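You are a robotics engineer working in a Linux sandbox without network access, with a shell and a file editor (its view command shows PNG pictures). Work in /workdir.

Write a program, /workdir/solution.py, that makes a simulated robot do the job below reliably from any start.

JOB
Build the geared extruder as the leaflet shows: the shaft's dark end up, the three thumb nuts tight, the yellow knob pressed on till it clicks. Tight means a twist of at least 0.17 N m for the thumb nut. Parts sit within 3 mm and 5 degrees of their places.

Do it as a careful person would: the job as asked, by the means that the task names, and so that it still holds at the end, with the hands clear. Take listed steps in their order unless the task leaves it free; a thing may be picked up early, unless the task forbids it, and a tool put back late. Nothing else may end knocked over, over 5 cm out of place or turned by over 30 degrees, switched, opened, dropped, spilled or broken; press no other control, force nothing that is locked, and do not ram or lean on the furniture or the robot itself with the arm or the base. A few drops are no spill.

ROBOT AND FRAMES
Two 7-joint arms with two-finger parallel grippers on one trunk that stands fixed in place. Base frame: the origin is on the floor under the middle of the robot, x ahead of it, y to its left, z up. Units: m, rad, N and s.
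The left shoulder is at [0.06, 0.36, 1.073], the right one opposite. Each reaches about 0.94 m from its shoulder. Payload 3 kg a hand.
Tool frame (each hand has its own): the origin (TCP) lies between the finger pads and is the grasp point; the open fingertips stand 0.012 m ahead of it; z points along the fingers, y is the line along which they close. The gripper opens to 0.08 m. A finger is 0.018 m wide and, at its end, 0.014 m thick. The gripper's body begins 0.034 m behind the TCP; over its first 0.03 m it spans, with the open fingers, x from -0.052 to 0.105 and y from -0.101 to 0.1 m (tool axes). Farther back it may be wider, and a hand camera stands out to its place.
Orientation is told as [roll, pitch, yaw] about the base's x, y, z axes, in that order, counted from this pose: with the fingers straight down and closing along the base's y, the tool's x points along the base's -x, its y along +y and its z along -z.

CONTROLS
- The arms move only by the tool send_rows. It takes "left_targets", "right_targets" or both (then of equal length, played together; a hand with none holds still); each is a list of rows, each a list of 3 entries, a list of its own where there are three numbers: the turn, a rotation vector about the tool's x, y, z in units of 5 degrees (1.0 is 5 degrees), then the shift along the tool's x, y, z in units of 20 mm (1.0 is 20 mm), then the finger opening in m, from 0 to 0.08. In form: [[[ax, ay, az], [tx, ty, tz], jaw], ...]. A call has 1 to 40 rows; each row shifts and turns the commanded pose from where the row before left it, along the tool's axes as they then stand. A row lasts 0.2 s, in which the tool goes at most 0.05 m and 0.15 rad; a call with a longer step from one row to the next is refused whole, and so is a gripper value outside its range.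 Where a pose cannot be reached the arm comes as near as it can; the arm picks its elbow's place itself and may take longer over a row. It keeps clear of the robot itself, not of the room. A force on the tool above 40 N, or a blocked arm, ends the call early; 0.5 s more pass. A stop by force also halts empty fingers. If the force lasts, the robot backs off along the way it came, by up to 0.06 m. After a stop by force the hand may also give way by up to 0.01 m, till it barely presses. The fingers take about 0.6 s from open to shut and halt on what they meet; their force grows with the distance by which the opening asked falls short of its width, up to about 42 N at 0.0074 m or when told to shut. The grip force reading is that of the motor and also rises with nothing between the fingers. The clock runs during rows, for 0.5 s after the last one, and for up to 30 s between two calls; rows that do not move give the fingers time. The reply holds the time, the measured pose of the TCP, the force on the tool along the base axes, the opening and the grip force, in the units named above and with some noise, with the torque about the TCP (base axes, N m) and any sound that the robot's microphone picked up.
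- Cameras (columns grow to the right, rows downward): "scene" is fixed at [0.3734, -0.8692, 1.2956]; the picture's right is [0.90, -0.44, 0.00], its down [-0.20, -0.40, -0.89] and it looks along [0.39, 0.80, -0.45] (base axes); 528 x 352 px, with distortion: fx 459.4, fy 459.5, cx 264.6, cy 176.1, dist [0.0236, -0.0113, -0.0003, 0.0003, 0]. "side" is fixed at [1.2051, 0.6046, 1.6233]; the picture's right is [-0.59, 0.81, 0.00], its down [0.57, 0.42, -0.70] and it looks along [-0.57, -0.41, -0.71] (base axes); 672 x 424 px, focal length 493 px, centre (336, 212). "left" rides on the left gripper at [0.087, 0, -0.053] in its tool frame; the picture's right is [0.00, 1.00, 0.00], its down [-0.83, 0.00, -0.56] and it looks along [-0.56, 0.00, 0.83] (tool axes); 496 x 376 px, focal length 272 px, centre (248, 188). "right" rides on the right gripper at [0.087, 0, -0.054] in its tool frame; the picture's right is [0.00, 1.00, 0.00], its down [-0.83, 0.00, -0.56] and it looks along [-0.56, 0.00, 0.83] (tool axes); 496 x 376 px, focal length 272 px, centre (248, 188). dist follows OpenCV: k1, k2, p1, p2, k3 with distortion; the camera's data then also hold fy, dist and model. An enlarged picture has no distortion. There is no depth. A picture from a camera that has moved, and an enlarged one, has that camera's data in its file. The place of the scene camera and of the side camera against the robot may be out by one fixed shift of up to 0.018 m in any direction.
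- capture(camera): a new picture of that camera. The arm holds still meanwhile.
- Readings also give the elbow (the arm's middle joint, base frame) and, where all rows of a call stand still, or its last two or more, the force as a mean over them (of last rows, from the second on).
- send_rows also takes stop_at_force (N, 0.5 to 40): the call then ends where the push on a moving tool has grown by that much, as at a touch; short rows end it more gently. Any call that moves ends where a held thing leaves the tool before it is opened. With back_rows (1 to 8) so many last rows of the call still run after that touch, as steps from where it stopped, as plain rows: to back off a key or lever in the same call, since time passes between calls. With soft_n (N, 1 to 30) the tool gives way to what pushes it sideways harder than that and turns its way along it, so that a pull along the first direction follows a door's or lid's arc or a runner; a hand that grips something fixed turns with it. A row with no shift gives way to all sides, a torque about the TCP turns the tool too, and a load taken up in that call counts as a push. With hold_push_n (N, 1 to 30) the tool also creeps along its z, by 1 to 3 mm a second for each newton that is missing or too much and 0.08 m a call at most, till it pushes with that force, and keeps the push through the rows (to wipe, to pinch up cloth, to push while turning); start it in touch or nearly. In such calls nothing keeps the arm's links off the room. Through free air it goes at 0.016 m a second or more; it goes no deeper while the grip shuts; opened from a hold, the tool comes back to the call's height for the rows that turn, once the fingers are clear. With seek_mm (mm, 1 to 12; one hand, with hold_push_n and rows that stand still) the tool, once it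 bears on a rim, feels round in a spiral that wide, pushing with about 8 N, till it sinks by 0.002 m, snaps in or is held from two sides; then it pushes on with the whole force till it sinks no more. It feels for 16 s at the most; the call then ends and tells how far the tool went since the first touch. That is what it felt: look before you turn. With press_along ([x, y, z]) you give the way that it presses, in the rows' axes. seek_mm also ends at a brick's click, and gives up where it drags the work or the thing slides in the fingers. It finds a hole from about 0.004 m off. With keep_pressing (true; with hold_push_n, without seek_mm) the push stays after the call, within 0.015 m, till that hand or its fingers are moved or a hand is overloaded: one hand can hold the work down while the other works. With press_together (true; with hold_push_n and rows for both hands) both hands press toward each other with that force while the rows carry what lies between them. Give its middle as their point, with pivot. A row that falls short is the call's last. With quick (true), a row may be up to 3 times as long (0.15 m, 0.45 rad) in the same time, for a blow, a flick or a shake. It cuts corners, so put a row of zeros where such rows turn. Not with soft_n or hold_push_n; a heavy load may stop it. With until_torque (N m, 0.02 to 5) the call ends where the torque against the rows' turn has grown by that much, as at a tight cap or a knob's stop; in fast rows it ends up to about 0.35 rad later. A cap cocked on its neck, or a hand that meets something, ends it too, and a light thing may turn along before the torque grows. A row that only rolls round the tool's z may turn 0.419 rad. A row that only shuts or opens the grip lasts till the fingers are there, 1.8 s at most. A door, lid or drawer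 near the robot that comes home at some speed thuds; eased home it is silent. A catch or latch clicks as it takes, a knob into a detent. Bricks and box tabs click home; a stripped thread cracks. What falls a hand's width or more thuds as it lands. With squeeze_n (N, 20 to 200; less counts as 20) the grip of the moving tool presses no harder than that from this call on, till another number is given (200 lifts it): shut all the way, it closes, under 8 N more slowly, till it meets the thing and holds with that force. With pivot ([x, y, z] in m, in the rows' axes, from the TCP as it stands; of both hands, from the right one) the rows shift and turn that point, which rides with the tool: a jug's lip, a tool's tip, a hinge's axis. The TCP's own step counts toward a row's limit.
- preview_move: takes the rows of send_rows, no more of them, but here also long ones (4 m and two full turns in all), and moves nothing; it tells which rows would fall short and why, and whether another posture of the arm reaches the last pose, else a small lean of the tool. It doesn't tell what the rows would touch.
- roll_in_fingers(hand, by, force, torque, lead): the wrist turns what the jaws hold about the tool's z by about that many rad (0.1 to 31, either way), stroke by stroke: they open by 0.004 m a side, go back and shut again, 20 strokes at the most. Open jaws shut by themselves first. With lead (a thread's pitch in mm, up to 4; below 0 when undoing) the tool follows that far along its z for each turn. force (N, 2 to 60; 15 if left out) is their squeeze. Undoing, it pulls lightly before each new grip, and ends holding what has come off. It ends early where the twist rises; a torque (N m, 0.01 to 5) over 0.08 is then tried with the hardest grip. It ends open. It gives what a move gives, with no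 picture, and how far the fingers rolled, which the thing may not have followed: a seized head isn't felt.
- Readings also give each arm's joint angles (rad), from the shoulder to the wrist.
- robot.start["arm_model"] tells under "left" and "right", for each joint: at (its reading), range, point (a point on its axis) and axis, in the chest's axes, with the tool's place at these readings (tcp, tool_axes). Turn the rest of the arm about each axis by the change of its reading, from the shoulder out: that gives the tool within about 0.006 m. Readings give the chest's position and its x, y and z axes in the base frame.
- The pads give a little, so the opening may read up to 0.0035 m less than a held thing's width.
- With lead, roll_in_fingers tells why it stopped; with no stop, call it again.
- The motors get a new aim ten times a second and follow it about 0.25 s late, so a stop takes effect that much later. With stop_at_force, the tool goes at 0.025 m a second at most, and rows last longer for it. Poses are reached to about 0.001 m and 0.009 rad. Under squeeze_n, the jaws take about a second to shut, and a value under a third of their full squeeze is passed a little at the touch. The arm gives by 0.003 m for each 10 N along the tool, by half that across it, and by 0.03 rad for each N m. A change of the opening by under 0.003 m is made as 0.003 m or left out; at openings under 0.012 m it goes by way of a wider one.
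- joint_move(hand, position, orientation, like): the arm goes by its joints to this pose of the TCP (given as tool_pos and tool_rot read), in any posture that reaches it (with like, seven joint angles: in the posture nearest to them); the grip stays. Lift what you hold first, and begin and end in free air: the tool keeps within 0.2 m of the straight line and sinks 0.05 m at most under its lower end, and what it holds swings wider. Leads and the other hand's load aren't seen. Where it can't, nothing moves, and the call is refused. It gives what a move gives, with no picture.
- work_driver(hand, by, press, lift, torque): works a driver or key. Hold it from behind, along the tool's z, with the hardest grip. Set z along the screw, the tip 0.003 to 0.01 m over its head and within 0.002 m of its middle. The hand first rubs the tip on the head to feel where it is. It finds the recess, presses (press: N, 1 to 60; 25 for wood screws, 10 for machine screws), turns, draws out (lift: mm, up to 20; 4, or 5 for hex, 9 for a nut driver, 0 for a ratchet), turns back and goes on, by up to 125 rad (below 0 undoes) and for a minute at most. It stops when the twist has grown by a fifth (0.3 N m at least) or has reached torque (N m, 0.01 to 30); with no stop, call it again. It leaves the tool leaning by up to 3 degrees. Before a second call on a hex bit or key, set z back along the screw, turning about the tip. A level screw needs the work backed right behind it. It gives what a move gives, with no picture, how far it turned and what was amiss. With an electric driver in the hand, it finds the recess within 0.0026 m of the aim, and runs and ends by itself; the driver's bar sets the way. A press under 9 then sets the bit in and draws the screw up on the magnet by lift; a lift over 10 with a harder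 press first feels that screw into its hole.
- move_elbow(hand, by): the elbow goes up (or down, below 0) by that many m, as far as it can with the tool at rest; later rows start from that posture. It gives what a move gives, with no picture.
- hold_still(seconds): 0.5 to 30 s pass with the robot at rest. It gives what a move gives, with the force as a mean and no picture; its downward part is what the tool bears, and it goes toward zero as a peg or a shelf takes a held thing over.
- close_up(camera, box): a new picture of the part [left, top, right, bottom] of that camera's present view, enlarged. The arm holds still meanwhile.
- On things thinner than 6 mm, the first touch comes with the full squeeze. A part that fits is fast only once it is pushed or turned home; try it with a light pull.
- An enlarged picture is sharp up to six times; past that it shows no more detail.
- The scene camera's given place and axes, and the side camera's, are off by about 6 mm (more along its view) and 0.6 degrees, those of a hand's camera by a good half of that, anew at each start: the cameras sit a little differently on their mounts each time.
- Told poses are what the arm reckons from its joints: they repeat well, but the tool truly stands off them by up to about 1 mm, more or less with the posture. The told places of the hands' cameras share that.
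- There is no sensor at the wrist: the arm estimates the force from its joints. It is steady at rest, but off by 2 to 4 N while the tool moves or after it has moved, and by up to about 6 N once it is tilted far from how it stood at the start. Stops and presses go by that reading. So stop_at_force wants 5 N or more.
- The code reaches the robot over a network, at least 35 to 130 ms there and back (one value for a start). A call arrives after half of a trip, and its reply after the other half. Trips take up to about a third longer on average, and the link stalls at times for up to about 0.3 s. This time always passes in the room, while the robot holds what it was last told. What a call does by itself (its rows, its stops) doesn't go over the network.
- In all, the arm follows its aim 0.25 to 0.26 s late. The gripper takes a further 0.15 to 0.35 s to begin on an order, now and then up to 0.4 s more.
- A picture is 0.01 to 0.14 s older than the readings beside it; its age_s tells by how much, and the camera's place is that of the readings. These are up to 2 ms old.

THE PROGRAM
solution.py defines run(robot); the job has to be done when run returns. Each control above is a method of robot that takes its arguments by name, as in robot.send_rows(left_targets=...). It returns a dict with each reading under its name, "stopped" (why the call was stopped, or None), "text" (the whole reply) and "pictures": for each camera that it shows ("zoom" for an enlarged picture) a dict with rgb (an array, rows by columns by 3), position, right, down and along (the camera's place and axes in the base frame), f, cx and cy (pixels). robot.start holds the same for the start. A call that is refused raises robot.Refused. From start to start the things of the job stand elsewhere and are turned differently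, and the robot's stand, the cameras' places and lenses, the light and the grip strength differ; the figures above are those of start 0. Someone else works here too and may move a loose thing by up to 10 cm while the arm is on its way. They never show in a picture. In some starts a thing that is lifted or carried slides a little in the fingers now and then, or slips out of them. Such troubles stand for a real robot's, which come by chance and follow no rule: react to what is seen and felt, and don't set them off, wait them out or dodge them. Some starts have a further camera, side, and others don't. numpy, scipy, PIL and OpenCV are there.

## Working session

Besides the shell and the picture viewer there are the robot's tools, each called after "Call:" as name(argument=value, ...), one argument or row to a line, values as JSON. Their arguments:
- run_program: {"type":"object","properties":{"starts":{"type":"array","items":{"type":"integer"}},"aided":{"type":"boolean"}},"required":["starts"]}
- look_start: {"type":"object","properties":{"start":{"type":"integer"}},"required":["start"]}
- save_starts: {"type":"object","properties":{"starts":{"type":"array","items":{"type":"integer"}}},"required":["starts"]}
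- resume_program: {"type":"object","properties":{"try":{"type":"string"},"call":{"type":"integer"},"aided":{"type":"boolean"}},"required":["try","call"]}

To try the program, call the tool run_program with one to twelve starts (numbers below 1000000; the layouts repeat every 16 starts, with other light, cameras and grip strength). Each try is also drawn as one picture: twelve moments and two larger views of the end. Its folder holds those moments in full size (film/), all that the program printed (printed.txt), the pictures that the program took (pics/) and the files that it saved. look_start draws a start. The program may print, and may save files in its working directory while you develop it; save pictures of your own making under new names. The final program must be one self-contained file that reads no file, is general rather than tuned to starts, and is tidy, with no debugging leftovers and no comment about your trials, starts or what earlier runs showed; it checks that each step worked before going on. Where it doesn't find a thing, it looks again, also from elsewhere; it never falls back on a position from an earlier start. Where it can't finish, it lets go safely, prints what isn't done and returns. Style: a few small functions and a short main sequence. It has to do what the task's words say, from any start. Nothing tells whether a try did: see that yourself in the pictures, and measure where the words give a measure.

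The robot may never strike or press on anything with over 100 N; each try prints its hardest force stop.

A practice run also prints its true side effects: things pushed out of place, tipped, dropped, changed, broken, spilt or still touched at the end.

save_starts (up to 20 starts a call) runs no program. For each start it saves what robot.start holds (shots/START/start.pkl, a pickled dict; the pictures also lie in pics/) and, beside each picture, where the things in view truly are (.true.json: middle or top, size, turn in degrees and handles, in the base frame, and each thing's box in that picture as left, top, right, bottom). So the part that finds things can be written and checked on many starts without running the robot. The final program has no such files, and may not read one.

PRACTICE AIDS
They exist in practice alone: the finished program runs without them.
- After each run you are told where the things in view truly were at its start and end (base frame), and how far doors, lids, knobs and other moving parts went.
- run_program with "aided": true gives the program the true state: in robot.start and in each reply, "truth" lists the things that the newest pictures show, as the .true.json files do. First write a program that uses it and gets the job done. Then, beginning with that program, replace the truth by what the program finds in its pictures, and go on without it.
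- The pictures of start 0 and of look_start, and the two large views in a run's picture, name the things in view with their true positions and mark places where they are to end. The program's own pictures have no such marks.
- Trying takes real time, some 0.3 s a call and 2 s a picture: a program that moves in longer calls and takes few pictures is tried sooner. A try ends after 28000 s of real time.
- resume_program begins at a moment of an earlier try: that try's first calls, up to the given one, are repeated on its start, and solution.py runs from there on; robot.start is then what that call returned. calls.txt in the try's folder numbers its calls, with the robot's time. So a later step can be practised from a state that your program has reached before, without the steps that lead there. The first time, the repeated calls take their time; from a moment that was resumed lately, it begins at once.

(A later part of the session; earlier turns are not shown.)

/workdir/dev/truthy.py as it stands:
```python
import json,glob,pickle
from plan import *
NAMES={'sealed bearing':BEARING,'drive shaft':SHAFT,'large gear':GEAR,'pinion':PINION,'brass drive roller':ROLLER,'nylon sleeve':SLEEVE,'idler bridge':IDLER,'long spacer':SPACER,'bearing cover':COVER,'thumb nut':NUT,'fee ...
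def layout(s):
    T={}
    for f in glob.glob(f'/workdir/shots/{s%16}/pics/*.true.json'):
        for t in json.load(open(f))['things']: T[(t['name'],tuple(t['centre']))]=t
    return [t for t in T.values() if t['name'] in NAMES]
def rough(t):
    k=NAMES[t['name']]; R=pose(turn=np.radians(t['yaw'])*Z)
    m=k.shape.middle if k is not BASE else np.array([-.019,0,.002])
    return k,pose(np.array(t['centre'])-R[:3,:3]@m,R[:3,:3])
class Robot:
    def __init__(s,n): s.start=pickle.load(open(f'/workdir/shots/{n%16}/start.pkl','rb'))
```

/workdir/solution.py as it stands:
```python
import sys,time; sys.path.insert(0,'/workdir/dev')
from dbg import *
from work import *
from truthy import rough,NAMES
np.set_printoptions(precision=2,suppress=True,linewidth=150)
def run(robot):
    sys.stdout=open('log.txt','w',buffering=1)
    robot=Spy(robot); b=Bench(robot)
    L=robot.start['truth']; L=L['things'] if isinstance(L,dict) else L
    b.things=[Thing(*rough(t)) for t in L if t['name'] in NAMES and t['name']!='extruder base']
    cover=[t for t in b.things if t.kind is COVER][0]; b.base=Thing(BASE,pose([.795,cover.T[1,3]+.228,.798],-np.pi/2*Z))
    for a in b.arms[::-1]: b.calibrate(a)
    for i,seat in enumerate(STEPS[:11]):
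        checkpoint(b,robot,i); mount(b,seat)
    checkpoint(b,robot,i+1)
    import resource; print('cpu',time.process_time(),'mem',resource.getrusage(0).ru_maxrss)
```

```bash
cd /workdir; ls; ls dev runs; wc -l dev/*.py solution.py; cat dev/geo.py
```

```text
dev
pics
runs
shots
solution.py
start0
dev:
__pycache__
arm.py
bench.py
campaign1.py
campaign2.py
dbg.py
geo.py
he8.pkl
kit.py
lib.py
m_base.py
m_fing.py
m_he.py
m_parts.py
meas.py
ortho.py
plan.py
t_plan.py
truthy.py
work.py

runs:
002_start0
003_start0
004_start0
005_start1
006_start8
007_start8
008_start0
008_start13
008_start6
009_start7
010_start7
010_start8
011_start7
012_start7
013_start7
014_start7
014_start8
  144 dev/arm.py
   98 dev/bench.py
   44 dev/campaign1.py
   35 dev/campaign2.py
   82 dev/dbg.py
  212 dev/geo.py
   67 dev/kit.py
   66 dev/lib.py
   23 dev/m_base.py
   35 dev/m_fing.py
   32 dev/m_he.py
   50 dev/m_parts.py
   25 dev/meas.py
   12 dev/ortho.py
   92 dev/plan.py
   23 dev/t_plan.py
   14 dev/truthy.py
  161 dev/work.py
   16 solution.py
 1231 total
from collections import namedtuple
from functools import cache
from itertools import product

import cv2
import numpy as np
from numpy.linalg import inv, norm
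from scipy.spatial.transform import Rotation

MM = 1e-3
X, Y, Z = np.eye(3)


def unit(v):
    return v / (norm(v, axis=-1, keepdims=True) + 1e-12)


def pose(at=(0, 0, 0), turn=(0, 0, 0)):
    T = np.eye(4)
    turn = np.asarray(turn, float)
    T[:3, :3] = turn if turn.ndim == 2 else Rotation.from_rotvec(turn).as_matrix()
    T[:3, 3] = at
    return T


def apply(T, points):
    return points @ T[:3, :3].T + T[:3, 3]


def turn_of(T):
    return Rotation.from_matrix(T[:3, :3]).as_rotvec()


def nudged(T, step):
    return pose(T[:3, 3] + step[:3], Rotation.from_rotvec(step[3:]).as_matrix() @ T[:3, :3])


def gap_between(A, B):
    return np.r_[B[:3, 3] - A[:3, 3], turn_of(B @ inv(A))]


def ring(n=32, radii=(1,), phases=None):
    phases = np.arange(len(radii)) / len(radii) if phases is None else np.array(phases)
    a = 2 * np.pi * (np.arange(n)[:, None] + phases).ravel() / n
    return np.tile(radii, n)[:, None] * np.c_[np.cos(a), np.sin(a)]


def hull(*discs):
    points = np.vstack([ring(24) * r + (x, y) for x, y, r in discs]).astype(np.float32)
    return cv2.convexHull(points)[:, 0].astype(float)


FACETS = np.vstack([np.c_[ring(24), np.zeros(24)], Z, -Z])


def lathe(profile, outline=ring(), at=(0, 0, 0), turn=(0, 0, 0), solid=True):
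    T = pose(np.array(at) * MM, turn)
    local = np.array([np.c_[outline * r, np.full(len(outline), z)] for r, z in profile]) * MM
    V = apply(T, local)
    W = np.roll(V, -1, 1)
    N = unit(np.cross(W[:-1] - V[1:], W[1:] - V[:-1]))
    edges = np.vstack([np.concatenate(e, -1).reshape(-1, 12) for e in (
        (V[1:-1], W[1:-1], N[:-1], N[1:]), (V[:-1], V[1:], np.roll(N, 1, 1), N))])
    normals = FACETS @ T[:3, :3].T
    planes = np.c_[normals, -(V.reshape(-1, 3) @ normals.T).max(0)]
    return edges[np.sum(edges[:, 6:9] * edges[:, 9:], 1) < 0.9999], planes if solid else None


def tube(r, z0, z1, bore=0, edge=0, lead=0, **place):
    mouth = [(0, z0)] if not bore else [(bore, (z0 + z1) / 2), (bore, z0 + lead), (bore + lead, z0)]
    half = mouth + [(r - edge, z0), (r, z0 + edge)]
    return lathe(list(dict.fromkeys(half + [(a, z0 + z1 - z) for a, z in half[::-1]][:-1])) + [(half[0][0], z0 + z1 - half[0][1])], **place)


def slab(outline, z0, z1, **place):
    middle = outline.mean(0)
    at = np.array(place.pop("at", (0, 0, 0))) + pose(turn=place.get("turn", (0, 0, 0)))[:3, :2] @ middle
    return lathe([(0, z0), (1, z0), (1, z1), (0, z1)], outline - middle, at, **place)


def box(x0, x1, y0, y1, z0, z1, **place):
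    return slab(np.array([(x0, y0), (x1, y0), (x1, y1), (x0, y1)], float), z0, z1, **place)


def mark(r, z, side=1, **place):
    return lathe([(r + .01, z), (r, z), (r, z - .01 * side)][::side], solid=False, **place)


def depth_in(planes, points):
    return -(planes[..., :3] @ points.T + planes[..., 3:]).max(1)


def cloud_of(pieces, pitch=5 * MM):
    points = []
    for edges, planes in pieces:
        if planes is not None:
            low, high = edges[:, :3].min(0), edges[:, :3].max(0)
            count = int(norm(edges[:, 3:6] - edges[:, :3], axis=1).max() / (pitch / 3)) + 2
            top = np.mgrid[low[0]:high[0]:pitch, low[1]:high[1]:pitch, high[2] - 1e-5:high[2]:1].reshape(3, -1).T
            points += [np.linspace(edges[:, :3], edges[:, 3:6], count).reshape(-1, 3), top[depth_in(planes[None], top)[0] > 0]]
    points = np.vstack(points)
    points = points[np.argsort(-points[:, 2] - norm(points[:, :2], axis=1) / 2)]
    return points[np.unique(np.floor(points / (pitch / 2)), axis=0, return_index=True)[1]]


class Shape:
    def __init__(self, *pieces, spacing=1.0):
        self.planes = np.array([p for _, p in pieces if p is not None])
        rows = []
        for edges, own in pieces:
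            a, b = edges[:, :3], edges[:, 3:6]
            length = norm(b - a, axis=1)
            count = np.ceil(length / (spacing * MM)).astype(int)
            k = np.repeat(np.arange(len(a)), count)
            share = (np.arange(len(k)) - (np.cumsum(count) - count)[k] + .5) / count[k]
            p, n1, n2 = a[k] + (b - a)[k] * share[:, None], edges[k, 6:9], edges[k, 9:]
            keep = np.ones(len(k), bool)
            others = np.array([q for _, q in pieces if q is not None and q is not own])
            if own is not None and len(others):
                u, v, w = ((depth_in(others, p + .2 * MM * unit(d)) > 0).any(0) for d in (n1 - n2, n2 - n1, n1 + n2))
                keep = np.where(np.sum(n1 * n2, 1) > .8, ~w, (w == (u | v)) & ~(u & v))
            rows.append(np.c_[p, unit(b - a)[k], n1, n2, length[k] / count[k] / MM][keep])
        rows = np.vstack(rows)
        self.points, self.tangents, self.n1, self.n2 = np.split(rows[:, :12], 4, 1)
        self.weights = rows[:, 12]
        self.sharp = np.sum(self.n1 * self.n2, 1) < .8
        self.middle = (self.points.min(0) + self.points.max(0)) / 2
        self.radius = norm(self.points - self.middle, axis=1).max()

    def hides(self, points, eye, grow):
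        start = (self.planes[..., :3] @ points.T + self.planes[..., 3:] - grow).astype(np.float32)
        end = (self.planes[..., :3] @ eye + self.planes[..., 3] - grow).astype(np.float32)[..., None]
        t = start / (start - end + 1e-12)
        enter = np.where(start > 0, np.where(end > 0, 2, t), 0).max(1)
        leave = np.where(end > 0, t, 1).min(1)
        return (enter < leave).any(0)

    def seen_from(self, eye):
        ray = eye - self.points
        f1, f2 = np.sum(ray * self.n1, 1) > 0, np.sum(ray * self.n2, 1) > 0
        k = np.flatnonzero((f1 != f2) | (self.sharp & f1))
        return k[~self.hides(self.points[k], eye, -.9 * MM)]


class View:
    def __init__(self, picture, T):
        self.rgb, self.T, self.f = picture["rgb"], T, picture["f"]
        self.centre = np.array([picture["cx"], picture["cy"]]) - .5
        self.log = cv2.GaussianBlur(np.log(self.rgb.astype(np.float32) + 20), (0, 0), .8)
        self.blockers = []

    def project(self, points):
        q = apply(inv(self.T), points)
        return self.centre + self.f * q[..., :2] / np.maximum(q[..., 2:], MM)

    def holds(self, uv, margin=3):
        return np.all((uv >= margin) & (uv < np.array(self.rgb.shape[1::-1]) - 1 - margin), -1)

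    def outline(self, shape, T, others=()):
        eye = self.T[:3, 3]
        k = shape.seen_from(apply(inv(T), eye))
        k = k[self.holds(self.project(apply(T, shape.points[k])))]
        for other, S in [*self.blockers, *others]:
            k = k[~other.hides(apply(inv(S) @ T, shape.points[k]), apply(inv(S), eye), .4 * MM)]
        points = apply(T, shape.points[k])
        uv = self.project(points)
        along = self.project(points + MM * shape.tangents[k] @ T[:3, :3].T) - uv
        return k, uv, unit(along), shape.weights[k] * norm(along, axis=1) * norm(points - eye, axis=1) / (self.f * MM)

    def edges_across(self, uv, along, reach):
        across = np.c_[-along[:, 1], along[:, 0]]
        s = np.arange(-reach - 2, reach + 3)
        line = uv[:, None] + s[:, None] * across[:, None]
        grids = [(line + t * along[:, None]).astype(np.float32) for t in (-2, 0, 2)]
        strip = sum(cv2.remap(self.log, g, None, cv2.INTER_LINEAR, borderMode=cv2.BORDER_REPLICATE) for g in grids) / 3
        g = norm(strip[:, 2:] - strip[:, :-2], axis=2)
        left, mid, right = g[:, :-2], g[:, 1:-1], g[:, 2:]
        peak = (mid > left) & (mid >= right)
        offset = s[2:-2] + np.where(peak, .5 * (right - left) / (2 * mid - left - right + 1e-9), 0)
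        return across, offset, peak * mid ** 2 / (mid ** 2 + .12 ** 2) * (mid > .04)


def normal_terms(view, shape, T, blur, others=()):
    k, uv, along, weight = view.outline(shape, T, others)
    if len(k) < 5:
        return np.zeros((0, 6)), np.zeros(0), np.zeros(0), 0, 0
    points = apply(T, shape.points[k])
    q = apply(inv(view.T), points)
    scale = view.f / q[:, 2]
    sigma = max(1., blur * np.median(scale))
    across, offset, strength = view.edges_across(uv, along, int(2.5 * sigma + 1))
    share = strength * np.exp(-.5 * (offset / sigma) ** 2)
    mass = share.sum(1)
    miss = (share * offset).sum(1) / (mass + 1e-9) / scale
    normal = np.c_[across, -np.sum(across * q[:, :2], 1) / q[:, 2]] @ view.T[:3, :3].T
    J = np.c_[normal, np.cross(points - T[:3, 3], normal)]
    w = weight * mass / (mass + .3) / (sigma / scale + .3 * MM) ** 2
    return J, miss, w, np.sum(weight * share.max(1)), weight.sum()


def fit(views, shape, T, spread=(.005, .2), blurs=(2, 2, 1, 1, 1, .5, .5, .5, .25, .25, .25, .12, .12, .12), others=()):
    first = T
    prior = np.diag(np.repeat(spread, 6 // len(spread)) ** -2.)
    for blur in blurs:
        A, b = prior.copy(), prior @ gap_between(T, first)
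        found = total = 0
        for view in views:
            J, miss, w, hit, length = normal_terms(view, shape, T, blur * MM, others)
            A, b = A + J.T @ (J * w[:, None]), b + J.T @ (w * miss)
            found, total = found + hit, total + length
        T = nudged(T, np.linalg.solve(A, b))
    return T, found / (total + 1e-9)
```

```bash
cd /workdir; cat dev/arm.py dev/kit.py
```

```text
from geo import *

UPPER_ARM, FOREARM, FOREARM_BEND, WRIST_OFFSET, WRIST_HEIGHT = .3266, .3928, .2116, .088, .207
FINGERS_DOWN = np.diag([-1., 1., -1., 1.])
STILL = [[0, 0, 0], [0, 0, 0]]


def dot(a, b):
    return np.sum(a * b, -1, keepdims=True)


def camera_pose(picture):
    axes = np.c_[picture["right"], picture["down"], picture["along"]]
    return pose(picture["position"], Rotation.from_matrix(axes).as_matrix())


def hand_boxes(jaw):
    w = jaw / 2 / MM
    return np.array([(-9, 9, w, w + 15, -7, 12.4), (-10, 10, w, w + 21, -16, -7), (-11, 11, w, w + 27, -34, -16),
                     (-17.5, 17.5, -102, 102, -55, -33.8), (-30, 30, -102, 102, -110, -55), (-52, -28, -18, 18, -85, -44.5),
                     (0, 70, -17, 17, -110, -60), (70, 112, -22, 22, -90, -50), (-55, 55, -55, 55, -260, -105)]).reshape(-1, 3, 2) * MM


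def hand_corners(jaw):
    corners = np.array([c for spans in hand_boxes(jaw) for c in product(*spans)])
    return np.vstack([corners, corners * (1, -1, 1)])


def hand_clearance(tools, jaw, points, enough=.01):
    lowest = (tools[:, 2, :3] @ hand_corners(jaw).T + tools[:, 2, 3:]).min()
    points = points[points[:, 2] > lowest - enough].astype(np.float32)
    back = inv(tools).astype(np.float32)
    x, y, z = (back[:, k, :3] @ points.T + back[:, k, 3:] for k in range(3))
    y, gap = abs(y), np.full(len(tools), enough)
    for (x0, x1), (y0, y1), (z0, z1) in hand_boxes(jaw).tolist():
        outside = np.maximum(np.maximum(abs(x - (x0 + x1) / 2) - (x1 - x0) / 2, abs(y - (y0 + y1) / 2) - (y1 - y0) / 2),
                             abs(z - (z0 + z1) / 2) - (z1 - z0) / 2)
        gap = np.minimum(gap, outside.min(1, initial=enough))
    return gap


class Arm:
    def __init__(self, robot, name):
        self.robot, self.name, self.reading = robot, name, robot.start
        self.side = 1 if name == "left" else -1
        self.shoulder = np.add(robot.start["chest position"], robot.start["arm_model"][name]["point"][0])
        self.jaw = float(min(.08, self.width))
        self.lens = robot.start["pictures"][name]
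        self.mount = inv(self.tool) @ camera_pose(self.lens)
        self.trim, self.aim = np.eye(4), self.tool

    @property
    def tool(self):
        turn = Rotation.from_euler("xyz", self.reading[self.name + "_tool_rot"]).as_matrix()
        return pose(self.reading[self.name + "_tool_pos"], turn) @ FINGERS_DOWN

    @property
    def width(self):
        return self.reading[self.name + "_width"]

    def call(self, control, **args):
        reply = getattr(self.robot, control)(**args)
        if self.name + "_tool_pos" in reply:
            self.reading = reply
        return reply

    def wrist(self, at, axis):
        centre = at - WRIST_HEIGHT * axis
        forearm = centre - self.shoulder
        for _ in range(4):
            back = unit(dot(forearm, axis) * axis - forearm)
            span = centre + WRIST_OFFSET * back - self.shoulder
            d = norm(span, axis=-1, keepdims=True)
            dip = np.arccos(np.clip((d * d + FOREARM ** 2 - UPPER_ARM ** 2) / (2 * d * FOREARM), -1, 1)) + FOREARM_BEND
            forearm = np.cos(dip) * span / d + np.sin(dip) * unit(dot(span / d, Z) * span / d - Z)
        return back, d[..., 0], np.arctan2(-dot(forearm, back), dot(forearm, axis))[..., 0]

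    def posture(self, T):
        back, stretch, bend = self.wrist(T[..., :3, 3], T[..., :3, 2])
        spin = self.side * np.arctan2(dot(back, T[..., :3, 1]), dot(back, T[..., :3, 0]))[..., 0]
        return stretch, bend, (spin + 3.93) % (2 * np.pi) - 3.93

    def strain(self, T):
        stretch, bend, spin = self.posture(T)
        over = np.array([(stretch - .68) / .027, (.55 - bend) / .27, (abs(spin + .785) - 2.1) / .4]).clip(0)
        return np.where(over.max(0) < 1, (over ** 2).sum(0), np.inf)

    def posed(self, at, axis, spin):
        axis = unit(axis)
        back = self.wrist(np.asarray(at, float), axis)[0]
        return pose(at, np.c_[back, np.cross(axis, back), axis]) @ pose(turn=-self.side * spin * Z)

    def path(self, A, B, step):
        spins = self.posture(np.array([A, B]))[2]
        gap = gap_between(A, B)
        count = max(norm(gap[:3]) / step, np.hypot(spins[1] - spins[0], norm(B[:3, 2] - A[:3, 2])) / min(.4, 5 * step))
        shares = np.linspace(0, 1, int(count) + 2)[1:]
        if norm(gap[3:]) < .5:
            return [nudged(A, s * gap) for s in shares]
        return [self.posed(A[:3, 3] + s * (B - A)[:3, 3], A[:3, 2] + s * (B - A)[:3, 2], spins[0] + s * (spins[1] - spins[0])) for s in shares]

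    def rows(self, poses, stretch=1):
        rows = []
        for T in poses:
            step = gap_between(self.aim, T)
            count = int(max(norm(step[:3]) / .048, norm(step[3:]) / .145) / stretch) + 1
            for _ in range(count):
                shift, turn = step.reshape(2, 3) @ self.aim[:3, :3] / count
                rows.append([(turn / np.radians(5)).tolist(), (shift / .02).tolist(), self.jaw])
                self.aim = nudged(self.aim, step / count)
        return rows

    def send(self, rows, **options):
        for k in range(0, len(rows), 40):
            stopped = self.call("send_rows", **{self.name + "_targets": rows[k:k + 40]}, **options)["stopped"]
            if stopped:
                break
        error = gap_between(self.aim, self.tool)
        astray = stopped or "hold_push_n" in options or norm(error[:3]) > .002 or norm(error[3:]) > .02
        self.aim = nudged(self.aim, error * (1 if astray else .4 * any(row[:2] != STILL for row in rows)))
        return stopped

    def move(self, *goals, step=.04, **options):
        ends = [self.aim, *goals]
        return self.send(self.rows([T for A, B in zip(ends, goals) for T in self.path(A, B, step)]), **options)

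    def press(self, force, rows=3, **options):
        return self.wait(rows, hold_push_n=force, press_along=(-self.tool[2, :3]).tolist(), **options)

    def wait(self, rows=2, **options):
        return self.send([STILL + [self.jaw]] * rows, **options)

    def grip(self, jaw, **options):
        self.jaw = float(np.clip(jaw, 0, .08))
        return self.wait(1, **options)

    def picture(self, points):
        height, width = self.lens["rgb"].shape[:2]
        size = np.array([width, height])
        uv = View(self.lens, self.tool @ self.mount @ self.trim).project(points)
        half = size / 2 * np.clip((np.ptp(uv, axis=0) / size).max(), 1 / 6, 1)
        middle = np.clip((uv.min(0) + uv.max(0)) / 2, half, size - half)
        box = [int(round(v)) for v in (*(middle - half), *(middle + half))]
        return self.call("close_up", camera=self.name, box=box)["pictures"]["zoom"]
from geo import *

POSTS = [(24, 28), (24, -28), (-62, 0)]
POST_TOP, SHAFT_TOP, BOARD_TOP, TABLE_TOP = 52.7, 56, -49, -58


def rotations(count):
    return np.array([pose(turn=2 * np.pi * k / count * Z) for k in range(count)])


class Kind:
    def __init__(self, name, *pieces, grips=(), count=1, spins=48, reversible=False):
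        self.name, self.shape, self.grips, self.count = name, Shape(*pieces), grips, count
        self.spins, self.reversible = rotations(spins), reversible
        self.height = self.shape.points[:, 2].max()
        self.cloud = cloud_of(pieces)


def lobed(n, r, depth):
    return ring(n, r - depth * np.array([0, .5, 1, .5]))


def toothed(n, tip, root):
    return ring(n, (root, tip, tip, root), (-.32, -.1, .1, .32))


def stud(r, z0, z1, edge, at):
    return lathe([(0, z0), (r, z0), (r, z1 - edge), (r - edge, z1), (0, z1)], ring(16), at=(*at, 0))


def cover_arm(x, y):
    return slab(hull((3, 0, 9), (np.hypot(x, y), 0, 9)), 0, 9, turn=np.arctan2(y, x) * Z), mark(3.3, 9, at=(x, y, 0))


def idler_end(side):
    outlet = dict(at=(-16, 0, 22.6), turn=-side * np.pi / 2 * X)
    return (tube(6.95, 0, 36.6, 3.3, lead=.8, at=(0, 28 * side, 0)), box(-20.9, -3, 28 * side - 4.9, 28 * side + 4.9, 17, 27.6),
            slab(ring(6, phases=[.5]) * 4.2, 32.9, 37.1, **outlet), tube(2.75, 37.1, 39.9, **outlet))


BASE = Kind("base", slab(hull(*[(x, y, 10) for x, y in POSTS], (-57, 22, 0), (-57, -22, 0)), -9, 0), mark(11.2, 0),
            *[stud(2.8, 0, POST_TOP, 1, at) for at in POSTS], tube(5.1, 0, 1, at=(-35, 0, 0)), stud(2.5, 1, 21, .8, (-35, 0)), spins=1)
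BEARING = Kind("bearing", tube(11, 0, 7, 4.1, lead=.6), mark(6, 7), mark(9.3, 7), mark(6, 0, -1), mark(9.3, 0, -1),
               grips=[(0, 0, 0, 7, 22, 0)], count=3, reversible=True)
SHAFT = Kind("shaft", tube(3.9, 0, 62, edge=.9), mark(3.92, 54), grips=[(0, 0, 30, 62, 7.8, 0)])
GEAR = Kind("large gear", slab(toothed(35, 27.4, 24.5), 0, 8.2), tube(9.8, 8.2, 16, 4.1, lead=.8),
            grips=[(0, 0, 8.2, 16, 19.6, 0), (0, 0, 0, 8.2, 54.6, 0)], spins=35)
PINION = Kind("pinion", slab(toothed(11, 9.7, 6.9), 0, 8.2), tube(7, 8.2, 18, 2.7, lead=.7), grips=[(0, 0, 8.2, 18, 14, a) for a in (0, 11, 22)], spins=11)
ROLLER = Kind("brass roller", tube(7, 0, 11, 4.15, lead=.9), grips=[(0, 0, 0, 11, 14, 0)], reversible=True)
SLEEVE = Kind("nylon sleeve", tube(7, 0, 8, 4.1, lead=.9), grips=[(0, 0, 0, 8, 14, 0)], reversible=True)
SPACER = Kind("long spacer", tube(7, 0, 36.6, 3.3, lead=.8), grips=[(0, 0, 0, 36.6, 14, 0)], reversible=True)
IDLER = Kind("idler bridge", box(-6.9, 6, -23, 23, 12, 16.6), tube(6, 16.6, 18.4, at=(-4.3, 0, 0)), stud(3.9, 18.4, 27.9, 1, (-4.3, 0)),
             *idler_end(1), *idler_end(-1), spins=1,
             grips=[(0, 0, 0, 36.6, 69.9, a) for a in (0, 180)] + [(0, y, 0, 36.6, 13.9, a) for y in (28, -28) for a in range(0, 360, 30)])
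COVER = Kind("cover", tube(17, 0, 9), mark(11.2, 9), *[piece for at in POSTS for piece in cover_arm(*at)], spins=1,
             grips=[(*unit(np.array(at)) * 31, 0, 9, 18, np.degrees(np.arctan2(at[1], at[0])) + a) for at in POSTS for a in (0, 180)])
NUT = Kind("thumb nut", slab(lobed(12, 12, 1), 4.9, 13.9), tube(6.9, 0, 4.9), mark(4.6, 13.9), grips=[(0, 0, 4.9, 13.9, 23.4, 15)], count=3, spins=12)
KNOB = Kind("knob", slab(lobed(8, 13, 1.45), 8, 17), tube(7.7, 0, 8), grips=[(0, 0, 8, 17, 24.2, 22.5), (0, 0, 8, 17, 26, 0)], spins=8)
KINDS = [BEARING, SHAFT, GEAR, PINION, ROLLER, SLEEVE, SPACER, IDLER, COVER, NUT, KNOB]

HOLDERS = [(-140, -50, 7, 6), (-200, -50, 7, 6), (-260, -50, 7, 6), (-320, -50, 10, 16), (-310, 60, 6, 6), (-310, 5, 6, 6), (-225, 25, 12, 6),
           (-145, 15, 6, 6), (110, 18, 3, 8), (110, -38, 3, 8), (175, -50, 3, 8)]
BOARD = box(-365, 335, -106, 124, TABLE_TOP, BOARD_TOP)
JIG = [BOARD, box(-57, -13, -22, 22, BOARD_TOP, -9), box(171, 180, 26, 54, BOARD_TOP, BOARD_TOP + 10), box(243, 253, 5, 75, BOARD_TOP, BOARD_TOP + 10),
       *[tube(r, BOARD_TOP, BOARD_TOP + h, at=(x, y, 0)) for x, y, r, h in HOLDERS],
       *[tube(3, BOARD_TOP, BOARD_TOP + 12, at=(x, y, 0)) for x, y, _, _ in HOLDERS], *[tube(6, BOARD_TOP, -9, at=(*at, 0)) for at in POSTS[:2]]]
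JIG_CLOUD = cloud_of(JIG)
```

```bash
cd /workdir; cat dev/plan.py dev/bench.py
```

```text
from arm import *
from kit import *

GAP = 1.8 * MM
PITCHES = [0] + [sign * a for a in (4, 8, 12, 16, 22, 29, 36, 44, 52) for sign in (1, -1)]
DEPTHS = (9, 8, 7, 5.5, 3, -1, -6, -13)
FLIP = pose(turn=np.pi * X)
Grasp = namedtuple("Grasp", "cost tool width")
Plan = namedtuple("Plan", "cost arm grasp start goal")


def raised(T, height):
    return pose(height * Z) @ T


def tilt_of(T):
    return np.arccos(np.clip(T[..., 2, 2], -1, 1))


def crowding(gap):
    return np.where(gap > .7 * MM, (2 * MM / np.maximum(gap, .1 * MM)) ** 2, np.inf)


@cache
def grasps_of(kind):
    found = []
    for x, y, z0, z1, width, heading in kind.grips:
        top = pose(np.array([x, y, z1]) * MM, np.radians(heading) * Z)
        line = apply(top, -np.arange(0, z1 - z0, .25)[:, None] * Z * MM)
        choices = list(product(np.radians(PITCHES), np.arange(-6, 7, 1.5 if kind is BEARING else 3), DEPTHS[kind is not BEARING:]))
        tools = np.array([top @ pose(turn=pitch * Y) @ FINGERS_DOWN @ pose(-np.array([px, 0, pz]) * MM) for pitch, px, pz in choices])
        gaps = hand_clearance(tools, width * MM + 2 * GAP, kind.cloud)
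        for tool, gap, (pitch, _, _) in zip(tools, gaps, choices):
            q = apply(inv(tool), line) / MM
            held = q[(abs(q[:, 0]) < 8) & (abs(q[:, 2] - 2.5) < 9.5)]
            if len(held) >= 12:
                lever = norm(apply(inv(tool), kind.shape.middle)[:2]) / .02
                cost = (20 / len(held)) ** 2 + (held[:, 0].mean() / 6) ** 2 + (pitch / .45) ** 2 + crowding(gap) / 2 + lever
                found.append(Grasp(float(cost), tool, width * MM))
    return sorted((g for g in found if g.cost < np.inf), key=lambda g: g.cost)


def alike(kind, T):
    poses = T @ kind.spins
    return np.vstack([poses, poses @ pose(kind.height * Z) @ FLIP]) if kind.reversible else poses


class Room:
    def __init__(self, base, things, near):
        clouds = [apply(base, JIG_CLOUD), apply(base, BASE.cloud), *[apply(t.T, t.kind.cloud) for t in things]]
        points = np.vstack(clouds)
        distance = norm(points[:, :2] - near[:2], axis=1)
        self.base, self.points = base, points[(distance < .06) | (distance < .15) & (np.arange(len(points)) % 3 == 0)]

    def clearance(self, tools, jaw, enough=.008):
        local = inv(self.base) @ tools
        _, y, z = (local[:, :3, :3] @ hand_corners(jaw).T + local[:, :3, 3:]).transpose(1, 0, 2)
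        height = z - TABLE_TOP * MM
        leaflet = np.where(height < .32, .16 + .4 * height - y, 1)
        return np.minimum(hand_clearance(tools, jaw, self.points, enough), np.minimum(height, leaflet).min(1))

    def cheapest(self, arm, tools, jaw, costs, limit):
        costs = costs + np.maximum(arm.strain(tools), arm.strain(raised(tools, .06)))
        order = np.argsort(costs)
        best, choice = limit, None
        for k in np.array_split(order, len(order) // 12 + 1):
            k = k[costs[k] < best]
            if len(k):
                total = costs[k] + crowding(self.clearance(tools[k], jaw))
                for j in np.argsort(total):
                    if total[j] < best and self.clearance(np.array([raised(tools[k[j]], h) for h in (.005, .012, .025)]), jaw).min() > .7 * MM:
                        best, choice = total[j], k[j]
        return best, choice


def best_plan(arms, kind, starts, here, goals, goal_costs, there, limit=40):
    best = Plan(limit, None, None, None, None)
    for grasp in grasps_of(kind):
        if grasp.cost >= best.cost:
            break
        jaw = grasp.width + 2 * GAP
        for arm in arms:
            picks, places = starts @ grasp.tool, goals @ grasp.tool
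            pick_costs = np.where(tilt_of(picks) > np.radians(125), (abs(picks[:, 2, 1]) / .15) ** 2, np.inf)
            spare = best.cost - grasp.cost
            least = (pick_costs + arm.strain(picks)).min()
            place_cost, goal = there.cheapest(arm, places, jaw, goal_costs, spare - least)
            if goal is not None:
                pick_cost, start = here.cheapest(arm, picks, jaw, pick_costs, spare - place_cost)
                if start is not None:
                    best = Plan(grasp.cost + pick_cost + place_cost, arm, grasp, starts[start], goals[goal])
    return best if best.arm else None
from plan import *
from scipy.optimize import least_squares
from dbg import trace  #D

CUBE = np.array(list(product((-1, 1), repeat=3)))
COARSE = (4, 4, 3, 3, 2, 2, 1, 1, 1, .5, .5, .5, .25, .25, .25, .12, .12)
FINE = COARSE[5:]
LEANS = np.array([pose(turn=a * Z) @ pose(turn=p * Y) @ FINGERS_DOWN for a, p in product(np.radians(range(0, 360, 15)), np.radians(range(-20, 56, 5)))])


class Thing:
    def __init__(self, kind, T):
        self.kind, self.T, self.seated = kind, T, False

    @property
    def middle(self):
        return apply(self.T, self.kind.shape.middle)

    def extent(self, margin):
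        return (apply(self.T, self.kind.cloud[::7])[:, None] + margin * CUBE).reshape(-1, 3)


def fingers(jaw):
    return Shape(*[box(*(spans * [[1], [side], [1]] / MM).ravel()) for spans in hand_boxes(jaw)[:4] for side in (1, -1)], spacing=50)


def lookouts(arm, target, distance):
    tools = LEANS.copy()
    cameras = tools @ arm.mount
    tools[:, :3, 3] = target - distance * cameras[:, :3, 2] - cameras[:, :3, 3]
    return tools[arm.strain(tools) < np.inf]


class Bench:
    def __init__(self, robot):
        self.arms = [Arm(robot, "left"), Arm(robot, "right")]
        self.base, self.things = None, []

    def room(self, near, without=None):
        return Room(self.base.T, [t for t in self.things if t is not without], near)

    def move_base(self, T):
        for thing in self.things:
            if thing.seated:
                thing.T = T @ inv(self.base.T) @ thing.T
        self.base.T = T

    def travel(self, arm, goal, load=np.zeros((0, 3))):
        for other in self.arms:
            if other is not arm and abs(other.tool[1, 3]) < .4 or other is not arm and other.tool[0, 3] > .6:
                self.travel_alone(other, other.posed([.5, .45 * other.side, 1.02], -Z, other.posture(other.tool)[2]))
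        return self.travel_alone(arm, goal, load)

    def travel_alone(self, arm, goal, load=np.zeros((0, 3))):
        points = np.vstack([hand_corners(arm.jaw), load])
        floor = self.base.T[2, 3] + .09 if self.base else .9
        way = [raised(T, max(0, floor - apply(T, points)[:, 2].min())) for T in [arm.aim, *arm.path(arm.aim, goal, .06)]]
        rise, drop = (arm.path(A, B, .04) if norm(A - B) > .005 else [] for A, B in ((arm.aim, way[0]), (way[-1], goal)))
        return arm.send(arm.rows(rise + way + way[-1:] * bool(drop) + drop, 3), quick=True)

    def view(self, arm, points):
        picture = arm.picture(points)
        view = View(picture, camera_pose(picture) @ arm.trim)
        view.tool = camera_pose(picture) @ inv(arm.mount)
        view.blockers = [(fingers(arm.width), view.tool)]
        return view

    def measure(self, thing, views, spread, blurs=FINE):
        others = [(t.kind.shape, t.T) for t in [self.base, *self.things] if t is not thing and norm(t.middle - thing.middle) < .09]
        T, score = fit(views, thing.kind.shape, thing.T, spread, blurs, others)
        trace(thing, views, T, score, others)  #D
        return T, score

    def calibrate(self, arm):
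        tools = lookouts(arm, self.base.middle, .2)
        tools = tools[(self.room(self.base.middle).clearance(tools, .08, .03) > .025) & ((tools @ arm.mount)[:, 2, 2] < -.7)]
        chosen = [tools[np.argmin(arm.posture(tools)[2])]]
        while len(chosen) < 5:
            apart = np.min([norm((tools - T)[:, :3, 0], axis=1) + 2 * norm((tools - T)[:, :3, 2], axis=1) for T in chosen], 0)
            chosen.append(tools[np.argmax(apart - .2 * arm.strain(tools))])
        chosen.sort(key=lambda T: arm.posture(T)[2], reverse=bool(arm.posture(arm.tool)[2] > -.8))
        sights = []
        for tool in chosen:
            self.travel(arm, tool)
            view = self.view(arm, self.base.extent(.006))
            T, score = self.measure(self.base, [view], (.006, .03), COARSE)
            if score > .5:
                sights.append((view.T, inv(view.T) @ T))

        def misses(x):
            seen = [camera @ pose(x[:3], x[3:6]) @ base for camera, base in sights]
            mean = nudged(self.base.T, x[6:])
            return np.concatenate([np.r_[(T - mean)[:3, 3] / .0005, turn_of(T @ inv(mean)) / .002] for T in seen] + [x[:3] / .003, x[3:6] / .006])

        x = least_squares(misses, np.zeros(12), x_scale=MM, loss="soft_l1").x
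        print('  calibration', arm.name, x[:3] / MM, np.degrees(x[3:6]), 'base', x[6:9] / MM, np.degrees(x[9:]), 'rms', misses(x)[:-6].reshape(-1, 6).std(0) * np.repeat([.5, .115], 3))  #D
        arm.trim = arm.trim @ pose(x[:3], x[3:6])
        self.move_base(nudged(self.base.T, x[6:]))
```

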